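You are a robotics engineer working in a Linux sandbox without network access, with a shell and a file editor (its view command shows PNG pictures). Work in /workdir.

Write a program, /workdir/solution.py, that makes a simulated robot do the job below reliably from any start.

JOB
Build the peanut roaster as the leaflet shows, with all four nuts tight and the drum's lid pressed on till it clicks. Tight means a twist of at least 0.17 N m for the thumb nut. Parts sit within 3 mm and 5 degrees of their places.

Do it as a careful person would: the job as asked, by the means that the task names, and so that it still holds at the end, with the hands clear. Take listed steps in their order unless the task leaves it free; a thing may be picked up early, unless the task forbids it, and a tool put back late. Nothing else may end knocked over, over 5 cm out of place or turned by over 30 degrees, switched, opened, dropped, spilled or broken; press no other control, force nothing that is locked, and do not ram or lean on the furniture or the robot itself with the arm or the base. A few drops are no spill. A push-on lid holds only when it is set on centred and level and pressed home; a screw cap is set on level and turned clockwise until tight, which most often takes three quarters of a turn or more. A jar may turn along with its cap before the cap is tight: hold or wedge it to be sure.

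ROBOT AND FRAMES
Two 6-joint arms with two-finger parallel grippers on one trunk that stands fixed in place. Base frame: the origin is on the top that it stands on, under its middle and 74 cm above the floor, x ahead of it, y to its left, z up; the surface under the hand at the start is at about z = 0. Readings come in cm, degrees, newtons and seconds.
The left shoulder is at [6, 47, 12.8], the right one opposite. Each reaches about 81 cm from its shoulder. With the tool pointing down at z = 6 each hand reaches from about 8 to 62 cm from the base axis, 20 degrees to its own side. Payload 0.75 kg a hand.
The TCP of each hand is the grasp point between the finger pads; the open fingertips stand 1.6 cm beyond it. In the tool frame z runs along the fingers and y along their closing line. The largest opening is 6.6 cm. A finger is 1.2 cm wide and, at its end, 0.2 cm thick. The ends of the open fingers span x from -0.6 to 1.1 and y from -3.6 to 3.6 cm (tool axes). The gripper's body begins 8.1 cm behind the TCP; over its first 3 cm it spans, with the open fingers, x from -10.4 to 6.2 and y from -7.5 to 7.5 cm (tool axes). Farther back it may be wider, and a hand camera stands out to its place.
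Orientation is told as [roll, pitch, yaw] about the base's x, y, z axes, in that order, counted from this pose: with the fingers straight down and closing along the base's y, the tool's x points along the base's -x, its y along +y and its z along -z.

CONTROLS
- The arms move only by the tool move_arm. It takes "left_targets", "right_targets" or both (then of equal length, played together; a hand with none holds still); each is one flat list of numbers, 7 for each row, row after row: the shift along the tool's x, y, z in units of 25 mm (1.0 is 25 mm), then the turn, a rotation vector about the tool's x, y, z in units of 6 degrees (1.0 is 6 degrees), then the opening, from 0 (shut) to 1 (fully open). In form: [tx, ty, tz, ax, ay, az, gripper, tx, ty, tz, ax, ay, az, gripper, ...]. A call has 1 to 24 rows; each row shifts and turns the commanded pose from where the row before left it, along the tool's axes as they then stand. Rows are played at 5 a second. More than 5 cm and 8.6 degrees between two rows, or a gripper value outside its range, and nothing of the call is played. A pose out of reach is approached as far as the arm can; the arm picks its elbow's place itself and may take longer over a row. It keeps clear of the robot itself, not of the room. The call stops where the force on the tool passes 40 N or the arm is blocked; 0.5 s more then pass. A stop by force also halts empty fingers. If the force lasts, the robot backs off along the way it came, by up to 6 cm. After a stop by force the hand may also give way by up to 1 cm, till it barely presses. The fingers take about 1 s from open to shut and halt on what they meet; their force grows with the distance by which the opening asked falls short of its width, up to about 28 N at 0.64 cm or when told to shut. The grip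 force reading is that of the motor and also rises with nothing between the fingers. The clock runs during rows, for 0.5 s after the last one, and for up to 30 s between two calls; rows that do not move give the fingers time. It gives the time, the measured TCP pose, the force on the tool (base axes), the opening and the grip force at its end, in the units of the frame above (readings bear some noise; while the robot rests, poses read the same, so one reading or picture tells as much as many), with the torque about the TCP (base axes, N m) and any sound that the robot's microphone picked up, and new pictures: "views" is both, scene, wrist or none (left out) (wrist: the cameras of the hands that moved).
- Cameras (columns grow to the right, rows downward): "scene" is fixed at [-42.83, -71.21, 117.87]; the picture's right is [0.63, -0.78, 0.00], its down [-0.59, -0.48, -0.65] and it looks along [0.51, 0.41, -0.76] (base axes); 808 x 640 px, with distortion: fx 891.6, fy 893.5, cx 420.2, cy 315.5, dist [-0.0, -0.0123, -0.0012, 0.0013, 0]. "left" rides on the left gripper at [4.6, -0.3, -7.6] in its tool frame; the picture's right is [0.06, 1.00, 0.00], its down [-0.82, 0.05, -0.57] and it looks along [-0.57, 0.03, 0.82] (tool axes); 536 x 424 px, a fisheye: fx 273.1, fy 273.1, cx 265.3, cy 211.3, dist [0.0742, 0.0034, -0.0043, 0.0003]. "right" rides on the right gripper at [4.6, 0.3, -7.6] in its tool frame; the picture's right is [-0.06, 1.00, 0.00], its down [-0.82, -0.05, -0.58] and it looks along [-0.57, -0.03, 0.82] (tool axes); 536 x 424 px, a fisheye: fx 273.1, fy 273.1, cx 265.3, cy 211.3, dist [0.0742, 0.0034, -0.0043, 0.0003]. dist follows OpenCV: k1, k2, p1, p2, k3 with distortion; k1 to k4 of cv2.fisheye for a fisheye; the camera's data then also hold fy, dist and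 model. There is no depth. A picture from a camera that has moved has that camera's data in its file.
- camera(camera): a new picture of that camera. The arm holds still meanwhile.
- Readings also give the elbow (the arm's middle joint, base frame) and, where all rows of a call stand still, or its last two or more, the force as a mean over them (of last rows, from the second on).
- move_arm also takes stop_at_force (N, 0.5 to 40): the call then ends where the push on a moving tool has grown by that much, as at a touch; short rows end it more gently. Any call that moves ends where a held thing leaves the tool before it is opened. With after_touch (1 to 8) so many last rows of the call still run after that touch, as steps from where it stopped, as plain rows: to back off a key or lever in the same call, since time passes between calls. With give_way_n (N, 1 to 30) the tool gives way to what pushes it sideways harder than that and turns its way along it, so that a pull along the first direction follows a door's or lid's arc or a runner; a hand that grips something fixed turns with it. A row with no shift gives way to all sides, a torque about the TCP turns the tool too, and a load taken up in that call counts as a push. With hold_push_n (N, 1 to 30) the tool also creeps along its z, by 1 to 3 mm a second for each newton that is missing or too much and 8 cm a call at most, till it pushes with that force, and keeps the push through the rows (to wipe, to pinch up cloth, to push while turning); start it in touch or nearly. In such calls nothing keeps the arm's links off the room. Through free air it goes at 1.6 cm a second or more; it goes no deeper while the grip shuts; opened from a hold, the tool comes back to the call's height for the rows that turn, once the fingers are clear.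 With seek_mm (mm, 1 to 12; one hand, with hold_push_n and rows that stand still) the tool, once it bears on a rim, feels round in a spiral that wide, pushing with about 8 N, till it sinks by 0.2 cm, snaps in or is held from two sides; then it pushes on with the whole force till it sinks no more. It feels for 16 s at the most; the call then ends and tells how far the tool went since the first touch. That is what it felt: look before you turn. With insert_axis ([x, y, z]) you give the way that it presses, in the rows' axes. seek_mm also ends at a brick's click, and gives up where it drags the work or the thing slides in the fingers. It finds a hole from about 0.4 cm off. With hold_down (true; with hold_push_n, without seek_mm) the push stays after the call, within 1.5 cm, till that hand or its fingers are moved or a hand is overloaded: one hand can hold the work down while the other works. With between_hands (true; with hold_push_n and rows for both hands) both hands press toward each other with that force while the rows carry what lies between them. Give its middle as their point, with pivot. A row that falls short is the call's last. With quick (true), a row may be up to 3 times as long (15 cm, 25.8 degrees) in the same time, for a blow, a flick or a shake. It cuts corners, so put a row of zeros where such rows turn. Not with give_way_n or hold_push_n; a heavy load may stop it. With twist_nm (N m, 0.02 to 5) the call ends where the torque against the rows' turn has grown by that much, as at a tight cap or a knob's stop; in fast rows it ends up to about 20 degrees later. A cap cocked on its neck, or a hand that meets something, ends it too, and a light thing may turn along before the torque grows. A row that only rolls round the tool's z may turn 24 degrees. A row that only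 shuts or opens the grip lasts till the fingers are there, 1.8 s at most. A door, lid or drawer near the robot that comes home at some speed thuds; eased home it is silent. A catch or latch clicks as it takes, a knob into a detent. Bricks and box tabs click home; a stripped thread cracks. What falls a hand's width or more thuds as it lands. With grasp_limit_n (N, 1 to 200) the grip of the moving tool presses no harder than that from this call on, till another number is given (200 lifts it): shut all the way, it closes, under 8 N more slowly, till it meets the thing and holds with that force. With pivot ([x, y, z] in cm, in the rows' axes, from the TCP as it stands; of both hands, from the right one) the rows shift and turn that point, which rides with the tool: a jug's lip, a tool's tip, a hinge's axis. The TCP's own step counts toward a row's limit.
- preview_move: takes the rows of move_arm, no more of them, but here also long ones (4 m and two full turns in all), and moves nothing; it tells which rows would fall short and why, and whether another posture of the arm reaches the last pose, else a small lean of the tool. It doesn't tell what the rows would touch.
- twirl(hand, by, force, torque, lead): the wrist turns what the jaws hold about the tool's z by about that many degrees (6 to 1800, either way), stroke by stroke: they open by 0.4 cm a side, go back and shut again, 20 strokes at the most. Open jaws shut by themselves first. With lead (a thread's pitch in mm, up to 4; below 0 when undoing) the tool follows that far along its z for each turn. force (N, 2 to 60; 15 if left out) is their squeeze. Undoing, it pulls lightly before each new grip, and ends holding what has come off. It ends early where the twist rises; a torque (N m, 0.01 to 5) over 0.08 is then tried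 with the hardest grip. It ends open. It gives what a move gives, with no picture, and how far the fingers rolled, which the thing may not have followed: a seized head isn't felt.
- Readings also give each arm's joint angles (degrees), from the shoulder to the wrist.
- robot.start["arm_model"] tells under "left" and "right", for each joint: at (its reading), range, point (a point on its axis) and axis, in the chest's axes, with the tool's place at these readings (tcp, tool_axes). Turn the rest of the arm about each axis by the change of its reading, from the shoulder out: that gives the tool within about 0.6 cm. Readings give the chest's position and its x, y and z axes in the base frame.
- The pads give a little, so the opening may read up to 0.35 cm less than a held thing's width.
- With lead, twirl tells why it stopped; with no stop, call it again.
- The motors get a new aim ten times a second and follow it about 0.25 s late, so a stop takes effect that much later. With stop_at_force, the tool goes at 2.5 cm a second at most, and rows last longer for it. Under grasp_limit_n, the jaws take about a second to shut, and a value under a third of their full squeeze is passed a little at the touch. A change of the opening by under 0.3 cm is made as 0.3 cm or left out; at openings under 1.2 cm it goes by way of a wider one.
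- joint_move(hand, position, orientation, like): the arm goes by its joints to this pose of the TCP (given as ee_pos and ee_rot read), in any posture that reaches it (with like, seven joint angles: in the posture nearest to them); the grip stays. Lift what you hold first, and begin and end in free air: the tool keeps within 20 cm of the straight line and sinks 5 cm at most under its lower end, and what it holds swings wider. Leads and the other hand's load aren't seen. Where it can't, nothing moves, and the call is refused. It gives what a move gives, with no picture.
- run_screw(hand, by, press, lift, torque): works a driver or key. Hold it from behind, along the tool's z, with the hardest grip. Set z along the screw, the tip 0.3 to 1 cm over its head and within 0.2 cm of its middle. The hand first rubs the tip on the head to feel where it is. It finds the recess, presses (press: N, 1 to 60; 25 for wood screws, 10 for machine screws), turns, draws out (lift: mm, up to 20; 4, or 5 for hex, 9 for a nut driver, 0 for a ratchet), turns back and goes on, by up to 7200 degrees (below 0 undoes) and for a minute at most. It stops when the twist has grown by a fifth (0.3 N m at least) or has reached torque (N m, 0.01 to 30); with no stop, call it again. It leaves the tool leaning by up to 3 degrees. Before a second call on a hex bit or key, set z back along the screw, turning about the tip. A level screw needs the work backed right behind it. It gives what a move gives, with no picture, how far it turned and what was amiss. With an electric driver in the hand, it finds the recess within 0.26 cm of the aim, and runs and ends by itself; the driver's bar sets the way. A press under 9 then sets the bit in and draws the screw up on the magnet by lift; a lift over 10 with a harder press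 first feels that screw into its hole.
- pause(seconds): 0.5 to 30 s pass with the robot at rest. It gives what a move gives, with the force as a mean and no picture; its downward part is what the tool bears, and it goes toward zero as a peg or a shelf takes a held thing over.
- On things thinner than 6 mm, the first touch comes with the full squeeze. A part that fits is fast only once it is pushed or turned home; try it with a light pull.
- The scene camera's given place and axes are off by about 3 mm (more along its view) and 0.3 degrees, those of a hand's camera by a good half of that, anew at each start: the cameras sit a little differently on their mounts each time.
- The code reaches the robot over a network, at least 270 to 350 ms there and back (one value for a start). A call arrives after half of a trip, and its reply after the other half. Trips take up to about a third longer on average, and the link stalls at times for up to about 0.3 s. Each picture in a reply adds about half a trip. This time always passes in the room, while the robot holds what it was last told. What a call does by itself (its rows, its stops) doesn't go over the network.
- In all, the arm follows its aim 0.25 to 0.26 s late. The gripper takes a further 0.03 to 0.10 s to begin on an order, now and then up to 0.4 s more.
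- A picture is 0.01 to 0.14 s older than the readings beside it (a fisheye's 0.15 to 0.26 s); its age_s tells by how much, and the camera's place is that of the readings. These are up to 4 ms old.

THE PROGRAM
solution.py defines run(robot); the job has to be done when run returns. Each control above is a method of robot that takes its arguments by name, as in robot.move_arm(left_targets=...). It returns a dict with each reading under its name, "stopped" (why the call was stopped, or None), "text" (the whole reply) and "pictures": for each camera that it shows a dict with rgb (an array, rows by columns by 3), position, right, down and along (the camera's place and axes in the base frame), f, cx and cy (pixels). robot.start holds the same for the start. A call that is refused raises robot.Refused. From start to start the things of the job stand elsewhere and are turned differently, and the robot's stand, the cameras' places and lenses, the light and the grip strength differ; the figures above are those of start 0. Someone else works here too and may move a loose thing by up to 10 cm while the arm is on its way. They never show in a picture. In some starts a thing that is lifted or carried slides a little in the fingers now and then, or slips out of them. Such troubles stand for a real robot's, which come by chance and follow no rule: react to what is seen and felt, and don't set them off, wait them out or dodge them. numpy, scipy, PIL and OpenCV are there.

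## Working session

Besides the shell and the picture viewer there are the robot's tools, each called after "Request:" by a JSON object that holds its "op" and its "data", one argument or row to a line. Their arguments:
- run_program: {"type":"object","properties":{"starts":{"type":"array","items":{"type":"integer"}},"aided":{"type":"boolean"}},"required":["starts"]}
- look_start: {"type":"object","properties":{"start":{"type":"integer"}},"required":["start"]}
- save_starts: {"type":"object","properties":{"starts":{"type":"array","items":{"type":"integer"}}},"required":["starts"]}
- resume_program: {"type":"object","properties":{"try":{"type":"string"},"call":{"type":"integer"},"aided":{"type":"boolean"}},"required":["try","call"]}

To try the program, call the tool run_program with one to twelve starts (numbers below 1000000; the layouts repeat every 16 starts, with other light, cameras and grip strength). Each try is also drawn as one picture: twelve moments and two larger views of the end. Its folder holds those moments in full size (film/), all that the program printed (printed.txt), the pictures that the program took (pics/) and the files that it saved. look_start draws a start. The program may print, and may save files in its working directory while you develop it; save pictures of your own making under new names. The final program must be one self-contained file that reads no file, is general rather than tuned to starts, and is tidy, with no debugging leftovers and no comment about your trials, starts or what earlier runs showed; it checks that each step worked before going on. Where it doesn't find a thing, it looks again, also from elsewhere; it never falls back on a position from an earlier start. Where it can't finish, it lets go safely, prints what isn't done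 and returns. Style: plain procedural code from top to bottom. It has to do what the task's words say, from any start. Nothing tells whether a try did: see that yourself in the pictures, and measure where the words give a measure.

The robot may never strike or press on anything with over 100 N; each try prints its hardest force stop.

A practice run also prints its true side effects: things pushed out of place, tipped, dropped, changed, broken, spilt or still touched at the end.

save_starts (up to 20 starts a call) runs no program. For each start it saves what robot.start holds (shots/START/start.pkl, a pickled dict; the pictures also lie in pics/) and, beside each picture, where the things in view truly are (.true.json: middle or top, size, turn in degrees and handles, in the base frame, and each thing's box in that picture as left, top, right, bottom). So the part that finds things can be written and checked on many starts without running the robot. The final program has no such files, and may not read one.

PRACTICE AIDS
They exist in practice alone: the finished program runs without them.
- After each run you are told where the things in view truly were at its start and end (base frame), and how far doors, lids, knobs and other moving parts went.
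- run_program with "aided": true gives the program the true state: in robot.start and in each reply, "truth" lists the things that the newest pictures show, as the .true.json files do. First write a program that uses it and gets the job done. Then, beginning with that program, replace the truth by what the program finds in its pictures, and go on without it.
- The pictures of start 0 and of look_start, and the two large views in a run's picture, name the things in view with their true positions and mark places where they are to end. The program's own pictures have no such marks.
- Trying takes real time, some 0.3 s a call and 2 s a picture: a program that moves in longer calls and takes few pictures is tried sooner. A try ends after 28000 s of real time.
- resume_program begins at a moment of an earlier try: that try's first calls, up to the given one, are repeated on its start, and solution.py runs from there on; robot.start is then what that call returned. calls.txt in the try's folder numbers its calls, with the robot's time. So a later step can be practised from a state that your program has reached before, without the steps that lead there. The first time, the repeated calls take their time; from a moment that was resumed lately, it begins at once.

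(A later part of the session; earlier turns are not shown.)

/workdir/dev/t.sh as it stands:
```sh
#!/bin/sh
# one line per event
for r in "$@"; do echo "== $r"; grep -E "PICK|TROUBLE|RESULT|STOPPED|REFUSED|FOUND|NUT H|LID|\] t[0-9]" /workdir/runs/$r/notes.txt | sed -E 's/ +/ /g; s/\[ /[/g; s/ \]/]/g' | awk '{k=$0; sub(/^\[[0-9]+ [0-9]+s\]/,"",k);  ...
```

```bash
cd /workdir && W=130 dev/t.sh 020_start12 | grep -v '\] t[0-9]'
```

```text
== 020_start12
[39 62s] PICK pan left [34.9 38.87 0.92] 0.68 final w 0.30
[45 103s] TROUBLE the pan was not where it had been seen
[52 114s] FOUND pan 0.84 [34.41 32.81 0.94] tilt 0.23 true [-0.3 0. -0.1] tilt 0
[52 114s] PICK pan left [34.41 32.81 0.94] 4.64 final w 0.30
[74 153s] RESULT pan 0.61 2528 [-0.07 -0.11 -0.01 -0.15 0.05 0.14]
[75 155s] PICK bar right [17.26 -9.84 0.02] 0.53 final w 0.80
[104 204s] RESULT bar 0.55 704 [0.1 -0.1 -0.08 -2.84 0.18 -0.09]
[105 207s] PICK bar right [16.81 -28.87 0.59] 1.20 final w 0.80
[129 250s] RESULT bar 0.54 669 [0.02 -0.08 -0.08 -1.95 0.93 -0.34]
[130 253s] PICK bar right [51.93 -34.98 0.09] 1.31 final w 0.80
[154 297s] RESULT bar 0.60 700 [-0.06 -0.11 -0.02 -3.88 -0.07 0.12]
[155 299s] PICK bar right [27.3 -40.36 1.03] 2.44 final w 0.80
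[179 341s] RESULT bar 0.63 849 [-0.01 -0.02 -0.01 0.32 -0.4 -0.09]
[180 344s] PICK long right [40.6 -17.13 1.03] 1.30 final w 0.30
[215 406s] TROUBLE the long did not go in
[251 459s] TROUBLE the long has slid in the fingers
[321 580s] FOUND long 0.87 [16.27 -2.28 -0.09] tilt 0.40 true [-0.4 0. -0.1] tilt 0
[321 580s] PICK long right [40.55 -20.95 1.07] 1.30 final w 0.30
[432 751s] RESULT long 0.54 1159 [0.03 -0.02 0.18 -0.76 -0.51 0.23]
[433 754s] PICK long left [16.27 -2.28 -0.09] 0.69 final w 0.30
[478 825s] RESULT long 0.57 926 [-0.02 0.07 0. 1.24 -0.69 -0.01]
[479 828s] PICK short right [41.5 -24.78 1.08] 8.75 final w 0.30
[514 888s] RESULT short 0.67 738 [-0.09 0.07 0.04 1.01 0.24 -0.03]
[515 891s] PICK short right [41.47 -28.59 1.07] 0.37 final w 0.30
[542 930s] RESULT short 0.55 678 [0.14 -0.09 0.06 -1.46 -0.48 0.14]
[543 933s] PICK bridge right [40.91 -34.08 1.14] 2.84 final w 4.14
[568 973s] RESULT bridge 0.56 1880 [0.09 0.09 -0.01 0.43 0.07 0.2]
[569 976s] PICK bridge right [47.38 -44.76 0.05] 0.38 final w 1.36
[592 1011s] RESULT bridge 0.58 1520 [0.11 -0. -0.06 0.01 -0.02 -0.09]
[593 1014s] PICK nut left [20.09 30.83 0.22] 7.37 stopover w 2.40
[605 1037s] PICK nut right [16. 4. 0.] 0.53 final w 2.40
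[632 1084s] RESULT nut 0.62 387 [-0.04 0.05 -0.11 0.13 1.12 0.]
[749 1274s] NUT HEIGHT 7.29 0.67
[749 1274s] TROUBLE the nut is not yet tight
[772 1328s] TROUBLE the roaster has been moved
[772 1328s] PICK nut right [39.32 -9.51 7.37] 0.38 final w 2.40
[774 1333s] TROUBLE the nut was not where it had been seen
[781 1343s] FOUND nut 0.97 [37.52 -10.69 7.11] tilt 1.78 
[783 1343s] RESULT nut 0.67 181 [-0.02 0.17 -0.23 -0.06 -0.24 -0.02]
[796 1389s] STOPPED move_arm stopped in row 11 (right hand): the held thing left the tool; the commanded pose is now the measured 
[800 1396s] NUT HEIGHT 7.00 0.65
[800 1396s] TROUBLE the right hand was stopped at a nut
[812 1413s] NUT HEIGHT 7.10 0.63
[813 1416s] PICK nut left [18.68 37.48 -0.07] 7.00 stopover w 2.40
[825 1440s] PICK nut right [19. 2.5 0.] 0.26 final w 2.40
[852 1488s] RESULT nut 0.64 362 [0.02 -0.07 -0.04 -0.44 -1.9 0.03]
[926 1616s] NUT HEIGHT 7.42 0.58
[926 1616s] TROUBLE the nut has not gone down
[983 1732s] NUT HEIGHT 7.04 0.61
[984 1735s] PICK nut left [24.02 49.46 -0.06] 1.35 final w 2.40
[1011 1781s] RESULT nut 0.59 369 [-0.06 0.02 0.06 0.27 1.07 -0.03]
[1062 1913s] PICK nut left [22.18 53.93 -0.06] 0.73 final w 2.40
[1092 1961s] RESULT nut 0.51 344 [0.03 0.01 -0.11 0.45 0.86 -0.02]
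[1153 2099s] NUT HEIGHT 6.94 0.47
[1154 2102s] PICK bearing left [34.92 22.08 0.94] 10.51 final w 2.20
[1183 2152s] RESULT bearing 0.58 955 [0.03 0.02 0.02 0.28 -0.94 -1.04]
[1184 2155s] PICK bearing left [24.43 35.38 0.9] 2.00 final w 2.20
[1206 2190s] RESULT bearing 0.53 878 [0.04 -0.08 0. -0.65 0.26 -0.66]
[1207 2194s] PICK drum left [46.24 35.07 7.93] 1.80 final w 4.06
[1229 2233s] RESULT drum 0.57 2834 [-0.16 -0.01 -0. -0.18 -0.21 0.19]
[1230 2238s] PICK lid left [22.04 20.96 1.09] 1.44 final w 1.40
[1270 2308s] LID 0.49 [0.03 0.04 -0.01 -0.04 0.08 0.15] -2.56 -2.16 [2]
```

View /workdir/runs/020_start12/film.png

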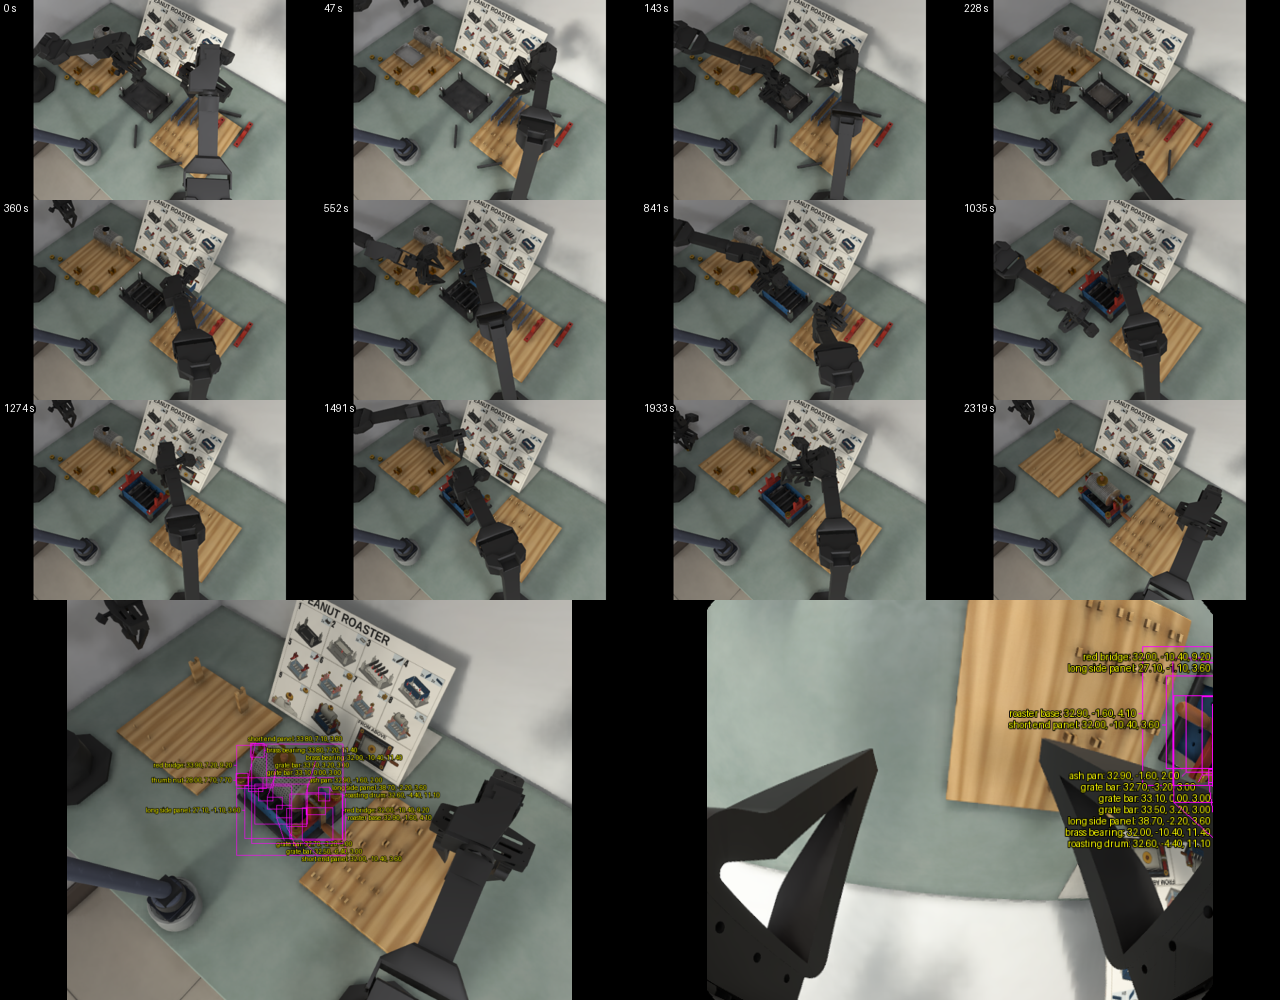

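```bash
cd /workdir && W=130 dev/t.sh 020_start1 020_start2 | grep -v '\] t[0-9]' | grep -vE 'RESULT (bar|pan|bridge)'
```

```text
== 020_start1
[1 3s] PICK pan left [36. 47.63 0.95] 0.40 final w 0.30
[27 52s] PICK bar right [27.07 -14.81 0.68] 0.69 final w 0.80
[53 97s] PICK bar right [14.96 -14.87 0.01] 1.00 final w 0.80
[78 140s] PICK bar right [23.38 -39.53 0.95] 1.67 final w 0.80
[108 190s] PICK bar right [20.17 -30.18 1.37] 8.21 handover w 2.00
[116 206s] STOPPED move_arm stopped in row 1 (right hand): the force on the tool passed its limit at 49 N (the readings are from a
[118 211s] TROUBLE the bar was not where it had been seen
[126 221s] FOUND bar 0.93 [19.95 -30.61 1.39] tilt 98.73 true [-0.4 -0.1 0.] tilt 96
[126 221s] PICK bar right [19.95 -30.61 1.39] 12.25 handover w 2.00
[133 236s] STOPPED move_arm stopped in row 1 (right hand): the force on the tool passed its limit at 50 N (the readings are from a
[143 250s] FOUND bar 0.93 [19.49 -31.16 1.3] tilt 98.27 true [-0.3 -0.1 0.1] tilt 96
[143 250s] PICK bar right [19.49 -31.16 1.3] 16.24 handover w 2.00
[187 331s] TROUBLE the bar did not go in
[250 424s] PICK long right [41.67 -17.61 0.99] 1.49 final w 0.30
[279 471s] RESULT long 0.52 1175 [0. 0. 0.08 -0.54 -0.22 0.14]
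[280 474s] PICK long right [41.66 -21.46 0.99] 0.74 final w 0.30
[309 525s] RESULT long 0.61 1129 [0.18 0.07 0.08 1.1 -0.81 -0.23]
[310 527s] PICK short right [42.66 -25.28 0.99] 9.17 handover w 0.30
[359 613s] RESULT short 0.59 650 [0.02 0. 0.04 0.42 -0.03 -0.06]
[360 616s] PICK short right [42.64 -29.07 1.] 0.41 final w 0.30
[388 659s] RESULT short 0.54 779 [0.1 0.14 -0.01 1.22 0.23 -0.05]
[389 662s] PICK bridge right [45.64 -34.56 1.] 3.35 final w 4.14
[415 710s] PICK bridge right [33.34 -49.05 0.03] 0.46 final w 1.36
[444 755s] PICK nut left [18.51 19.04 -0.05] 6.86 stopover w 2.40
[458 791s] PICK nut right [16. -0.5 0.] 0.64 final w 2.40
[482 831s] RESULT nut 0.59 394 [-0.02 0.02 -0.13 1.86 -0.72 0.03]
[507 900s] TROUBLE the roaster has been moved
[507 900s] PICK nut right [36.29 -5.93 7.65] 0.47 final w 2.40
[509 905s] TROUBLE the nut was not where it had been seen
[516 915s] FOUND nut 0.88 [34.61 -7.15 7.5] tilt 3.68 
[518 915s] RESULT nut 0.61 188 [0.06 -0.02 -0.07 -0.67 0.12 0.]
[548 1010s] PICK nut right [34.62 -7.05 7.57] 4.35 final w 2.40
[557 1024s] FOUND nut 0.87 [33.16 -8.09 7.27] tilt 3.16 
[559 1024s] RESULT nut 0.60 186 [-0.01 0.18 -0.03 -0.51 -0.96 0.]
[570 1060s] STOPPED move_arm stopped in row 11 (right hand): the held thing left the tool; the commanded pose is now the measured 
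[574 1068s] NUT HEIGHT 7.17 0.58
[574 1068s] TROUBLE the right hand was stopped at a nut
[603 1119s] PICK nut right [33.09 -8.13 7.27] 8.29 final w 2.40
[612 1134s] FOUND nut 0.90 [31.51 -9.35 7.08] tilt 1.27 
[612 1134s] PICK nut left [27.94 32.13 1.06] 6.64 stopover w 2.40
[625 1173s] PICK nut right [14.5 2.5 0.] 0.44 final w 2.40
[667 1235s] TROUBLE the nut did not go in
[743 1357s] TROUBLE there is no place to put the nut down
== 020_start2
[1 2s] PICK pan left [35.29 36.76 0.93] 0.41 final w 0.30
[23 40s] PICK bar right [21.81 -11.23 0.] 0.72 final w 0.80
[48 81s] PICK bar right [16.42 -24.07 0.04] 1.14 final w 0.80
[73 124s] PICK bar right [33. -37.66 1.06] 1.68 final w 0.80
[98 166s] PICK bar right [43.78 -39.11 1.11] 4.21 final w 0.80
[127 218s] PICK long right [41.63 -17.57 0.99] 1.46 final w 0.30
[164 276s] RESULT long 0.69 1128 [0.03 -0.02 0.04 0.31 0.43 0.31]
[165 278s] PICK long right [41.59 -21.38 1.06] 0.77 final w 0.30
[198 330s] RESULT long 0.52 875 [0.23 -0.03 -0.07 -0.78 -0.38 0.12]
[199 332s] PICK short right [42.6 -25.19 1.08] 9.24 handover w 0.30
[257 442s] TROUBLE the short did not go in
[402 673s] FOUND short 1.06 [14.39 4.97 0.02] tilt 88.58 true [-0.3 -0.1 -0.1] tilt 90
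[402 673s] PICK short right [14.39 4.97 0.02] 10.08 handover w 5.10
[518 912s] RESULT short 0.57 768 [0.01 -0.12 -0.03 -1.16 -0.51 -0.18]
[519 915s] PICK short right [42.58 -28.99 1.11] 0.43 final w 0.30
[595 1036s] RESULT short 0.68 735 [0.05 0.08 -0.03 0.24 -0.03 0.02]
[596 1038s] PICK bridge right [25.83 -30.7 1.12] 3.52 final w 4.14
[621 1080s] PICK bridge right [51.24 -44.4 1.04] 6.11 final w 4.14
[647 1125s] PICK nut left [43.21 4.35 -0.04] 7.10 stopover w 2.40
[663 1162s] PICK nut right [16. -0.5 0.] 0.68 final w 2.40
[687 1202s] RESULT nut 0.61 381 [0.04 0.01 -0.13 -0.63 -0.72 0.01]
[714 1280s] NUT HEIGHT 6.90 0.10
[714 1280s] TROUBLE the nut is not on its stud
[721 1291s] FOUND nut 0.93 [34.73 -7.18 7.46] tilt 1.89 
[721 1291s] PICK nut right [34.73 -7.18 7.46] 0.63 final w 2.40
[729 1310s] STOPPED move_arm stopped in row 5 (right hand): the held thing left the tool; the commanded pose is now the measured o
[729 1313s] TROUBLE the nut slipped out
[737 1322s] FOUND nut 0.93 [34.61 -7.31 7.47] tilt 5.11 
[737 1322s] PICK nut right [34.61 -7.31 7.47] 0.66 final w 2.40
[752 1352s] FOUND nut 0.91 [34.47 -7.25 7.43] tilt 3.07 
[752 1352s] PICK nut right [34.47 -7.25 7.43] 0.63 final w 2.40
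[767 1379s] FOUND nut 0.94 [34.41 -7.26 7.44] tilt 3.12 
[767 1379s] PICK nut right [34.41 -7.26 7.44] 0.63 final w 2.40
[782 1408s] FOUND nut 0.91 [33.98 -7.5 7.44] tilt 3.29 
[782 1408s] PICK nut right [33.98 -7.5 7.44] 0.65 final w 2.40
[797 1434s] FOUND nut 0.97 [34. -7.54 7.38] tilt 3.94 
[797 1434s] PICK nut right [34. -7.54 7.38] 0.66 final w 2.40
[812 1463s] FOUND nut 0.93 [33.72 -7.79 7.48] tilt 2.87 
[812 1463s] PICK nut right [33.72 -7.79 7.48] 0.66 final w 2.40
[827 1492s] FOUND nut 0.95 [33.18 -8.01 7.46] tilt 4.06 
[827 1492s] PICK nut right [33.18 -8.01 7.46] 0.69 final w 2.40
[842 1517s] FOUND nut 0.94 [33.04 -8.16 7.43] tilt 1.79 
[842 1517s] PICK nut right [33.04 -8.16 7.43] 0.69 final w 2.40
[857 1545s] FOUND nut 0.95 [32.98 -8.18 7.48] tilt 2.56 
[857 1545s] PICK nut right [32.98 -8.18 7.48] 0.64 final w 2.40
[872 1573s] FOUND nut 0.86 [32.5 -8.41 7.47] tilt 2.18 
[872 1573s] PICK nut right [32.5 -8.41 7.47] 0.64 final w 2.40
[887 1603s] FOUND nut 0.88 [32.06 -8.6 7.46] tilt 2.13 
[887 1603s] PICK nut right [32.06 -8.6 7.46] 0.71 final w 2.40
[902 1633s] FOUND nut 0.88 [31.76 -8.77 7.48] tilt 2.25 
[902 1633s] PICK nut right [31.76 -8.77 7.48] 0.80 final w 2.40
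[917 1663s] FOUND nut 0.87 [31.54 -8.85 7.48] tilt 2.61 
[917 1663s] PICK nut right [31.54 -8.85 7.48] 0.79 final w 2.40
[932 1693s] TROUBLE the nut was not where it had been seen
[939 1702s] FOUND nut 0.86 [31.53 -8.87 7.48] tilt 1.38 
[939 1702s] PICK nut right [31.53 -8.87 7.48] 4.91 final w 2.40
[954 1727s] FOUND nut 0.94 [31.07 -9.17 7.51] tilt 5.56 
[954 1727s] PICK nut right [31.07 -9.17 7.51] 1.02 final w 2.40
[976 1763s] FOUND nut 0.94 [31.04 -9.08 7.49] tilt 2.10 
[976 1763s] PICK nut right [31.04 -9.08 7.49] 4.99 final w 2.40
[999 1803s] FOUND nut 0.92 [31.04 -9.09 7.49] tilt 2.35 
[999 1803s] PICK nut right [31.04 -9.09 7.49] 8.96 final w 2.40
[1018 1839s] FOUND nut 0.95 [30.48 -9.28 7.47] tilt 1.10 
[1018 1839s] PICK nut right [30.48 -9.28 7.47] 0.97 final w 2.40
[1040 1876s] FOUND nut 0.92 [30.56 -9.27 7.46] tilt 3.15 
[1040 1876s] PICK nut right [30.56 -9.27 7.46] 5.01 final w 2.40
[1062 1912s] FOUND nut 0.92 [30.44 -9.28 7.5] tilt 1.95 
[1062 1912s] PICK nut right [30.44 -9.28 7.5] 9.30 final w 2.40
[1084 1948s] FOUND nut 0.92 [30.57 -9.24 7.41] tilt 3.55 
[1084 1948s] PICK nut left [31.83 17.83 0.96] 7.10 stopover w 2.40
```

```bash
cd /workdir && W=130 dev/t.sh 020_start3 | grep -v '\] t[0-9]' | grep -vE 'RESULT (bar|pan|bridge)'
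```

```text
== 020_start3
[39 59s] PICK pan left [29.24 45.46 0.71] 0.68 final w 0.30
[63 136s] PICK bar right [26.1 -16.22 -0.1] 0.87 final w 0.80
[88 177s] PICK bar right [16.79 -4.96 -0.04] 0.54 final w 0.80
[115 220s] PICK bar right [27.14 -40.38 0.95] 1.00 final w 0.80
[142 264s] PICK bar right [26.33 -20.63 0.41] 9.37 handover w 1.58
[155 294s] TROUBLE the bar has slid in the fingers
[186 341s] PICK long right [41.97 -22.77 0.98] 0.92 final w 0.30
[216 392s] TROUBLE the long did not go in
[220 395s] TROUBLE the long has slid in the fingers
[316 558s] FOUND long 0.95 [14.71 -4.92 0.19] tilt 92.10 true [0.1 -0.1 -0.1] tilt 90
[316 558s] PICK long right [41.95 -26.53 1.07] 0.90 final w 0.30
[349 617s] RESULT long 0.59 946 [-0.14 0.01 -0.11 0.29 -0.65 0.23]
[350 619s] PICK long right [14.71 -4.92 0.19] 9.97 handover w 5.10
[396 726s] RESULT long 0.62 1049 [-0. -0.09 -0.03 -0.25 0.06 -0.15]
[397 729s] PICK short right [42.93 -30.34 1.08] 3.27 final w 0.30
[431 790s] RESULT short 0.65 1001 [-0.07 0.01 0.1 0.3 -0.04 -0.21]
[432 793s] PICK short right [42.89 -34.08 1.13] 0.28 final w 0.30
[461 838s] RESULT short 0.62 922 [0.1 0. 0.09 -0.64 -0.22 -0.2]
[462 840s] PICK bridge right [46.15 -42.53 1.07] 2.24 final w 4.14
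[490 888s] PICK bridge right [37.51 -60.03 0.12] 0.31 final w 1.36
[516 934s] PICK nut right [16.04 6.06 -0.03] 0.36 final w 2.40
[552 989s] RESULT nut 0.56 389 [-0.02 0.01 0.04 -0.7 -1.71 0.01]
[571 1052s] STOPPED move_arm stopped in row 11 (right hand): the held thing left the tool; the commanded pose is now the measured 
[575 1059s] NUT HEIGHT 7.13 0.19
[575 1059s] TROUBLE the nut is not on its stud
[583 1069s] FOUND nut 0.87 [35.4 -11.71 7.42] tilt 5.62 
[585 1069s] RESULT nut 0.54 180 [0.08 -0.12 -0.02 -0.23 0.59 0.01]
[602 1112s] NUT HEIGHT 7.49 0.59
[602 1112s] TROUBLE the right hand was stopped at a nut
[624 1177s] NUT HEIGHT 7.53 0.60
[658 1282s] TROUBLE the roaster has been moved
[658 1282s] PICK nut right [34.46 -12.16 7.47] 0.23 final w 2.40
[660 1287s] TROUBLE the nut was not where it had been seen
[667 1297s] FOUND nut 0.84 [32.75 -13.33 7.1] tilt 0.61 
[669 1297s] RESULT nut 0.67 180 [-0.06 0.12 -0.18 -0.22 -0.45 -0.01]
[684 1341s] NUT HEIGHT 6.96 0.62
[700 1362s] NUT HEIGHT 6.91 0.61
[701 1364s] PICK nut left [26.16 11.38 0.44] 11.52 stopover w 2.40
[721 1402s] FOUND nut 0.70 [26.72 11. 1.1] tilt 90.04 true [0.3 -0.3 -0.] tilt 90
[721 1402s] PICK nut left [19.53 18.14 -0.11] 6.53 stopover w 2.40
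[736 1442s] PICK nut right [14.5 -0.5 0.] 0.26 final w 2.40
[763 1488s] RESULT nut 0.57 366 [0.06 0.04 0.04 0.79 -2.63 -0.04]
[869 1724s] NUT HEIGHT 7.16 0.57
[869 1724s] TROUBLE the nut is not yet tight
[902 1783s] NUT HEIGHT 7.07 0.55
[903 1786s] PICK nut left [18.52 38.59 0.01] 7.82 stopover w 2.40
[916 1816s] TROUBLE the nut has slid in the fingers
[921 1826s] PICK nut left [16. 4. 0.] 0.99 final w 2.40
[947 1866s] RESULT nut 0.52 395 [-0.03 -0.02 -0.07 1.55 -0.65 -0.02]
[1001 1994s] NUT HEIGHT 7.11 0.55
[1022 2044s] FOUND nut 0.75 [22.9 10.92 1.09] tilt 92.08 true [0.2 -0.1 -0.] tilt 90
[1028 2069s] STOPPED move_arm stopped in row 22 (left hand): the force on the tool passed its limit at 40 N (the readings are from
[1044 2100s] FOUND nut 0.72 [21.68 10.34 1.1] tilt 91.58 true [0.2 -0.1 -0.] tilt 90
[1044 2100s] PICK nut left [21.68 10.34 1.1] 14.81 stopover w 2.40
[1044 2100s] TROUBLE no free way for the left arm
[1044 2100s] PICK nut left [21.68 10.34 1.1] 18.81 stopover w 2.40
[1044 2100s] PICK nut left [21.68 10.34 1.1] 22.81 stopover w 2.40
[1044 2100s] PICK nut left [21.68 10.34 1.1] 26.81 stopover w 2.40
[1044 2100s] PICK nut left [21.68 10.34 1.1] 30.81 stopover w 2.40
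[1044 2100s] PICK nut left [21.68 10.34 1.1] 34.81 stopover w 2.40
[1044 2100s] PICK nut left [21.68 10.34 1.1] 38.81 stopover w 2.40
[1044 2100s] PICK nut left [21.68 10.34 1.1] 42.81 stopover w 2.40
[1044 2100s] PICK nut left [21.68 10.34 1.1] 46.81 stopover w 2.40
[1044 2100s] PICK nut left [21.68 10.34 1.1] 50.81 stopover w 2.40
[1044 2100s] PICK nut left [21.68 10.34 1.1] 54.81 stopover w 2.40
[1044 2100s] PICK nut left [21.68 10.34 1.1] 58.81 stopover w 2.40
[1044 2100s] PICK nut left [21.68 10.34 1.1] 62.81 stopover w 2.40
[1044 2100s] PICK nut left [21.68 10.34 1.1] 66.81 stopover w 2.40
[1044 2100s] PICK nut left [21.68 10.34 1.1] 70.81 stopover w 2.40
[1044 2100s] PICK nut left [21.68 10.34 1.1] 74.81 stopover w 2.40
[1044 2100s] PICK nut left [21.68 10.34 1.1] 78.81 stopover w 2.40
[1044 2100s] PICK nut left [21.68 10.34 1.1] 82.81 stopover w 2.40
[1044 2100s] PICK nut left [21.68 10.34 1.1] 86.81 stopover w 2.40
[1044 2100s] PICK nut left [21.68 10.34 1.1] 90.81 stopover w 2.40
[1044 2100s] PICK nut left [21.68 10.34 1.1] 94.81 stopover w 2.40
[1044 2100s] PICK nut left [21.68 10.34 1.1] 98.81 stopover w 2.40
```

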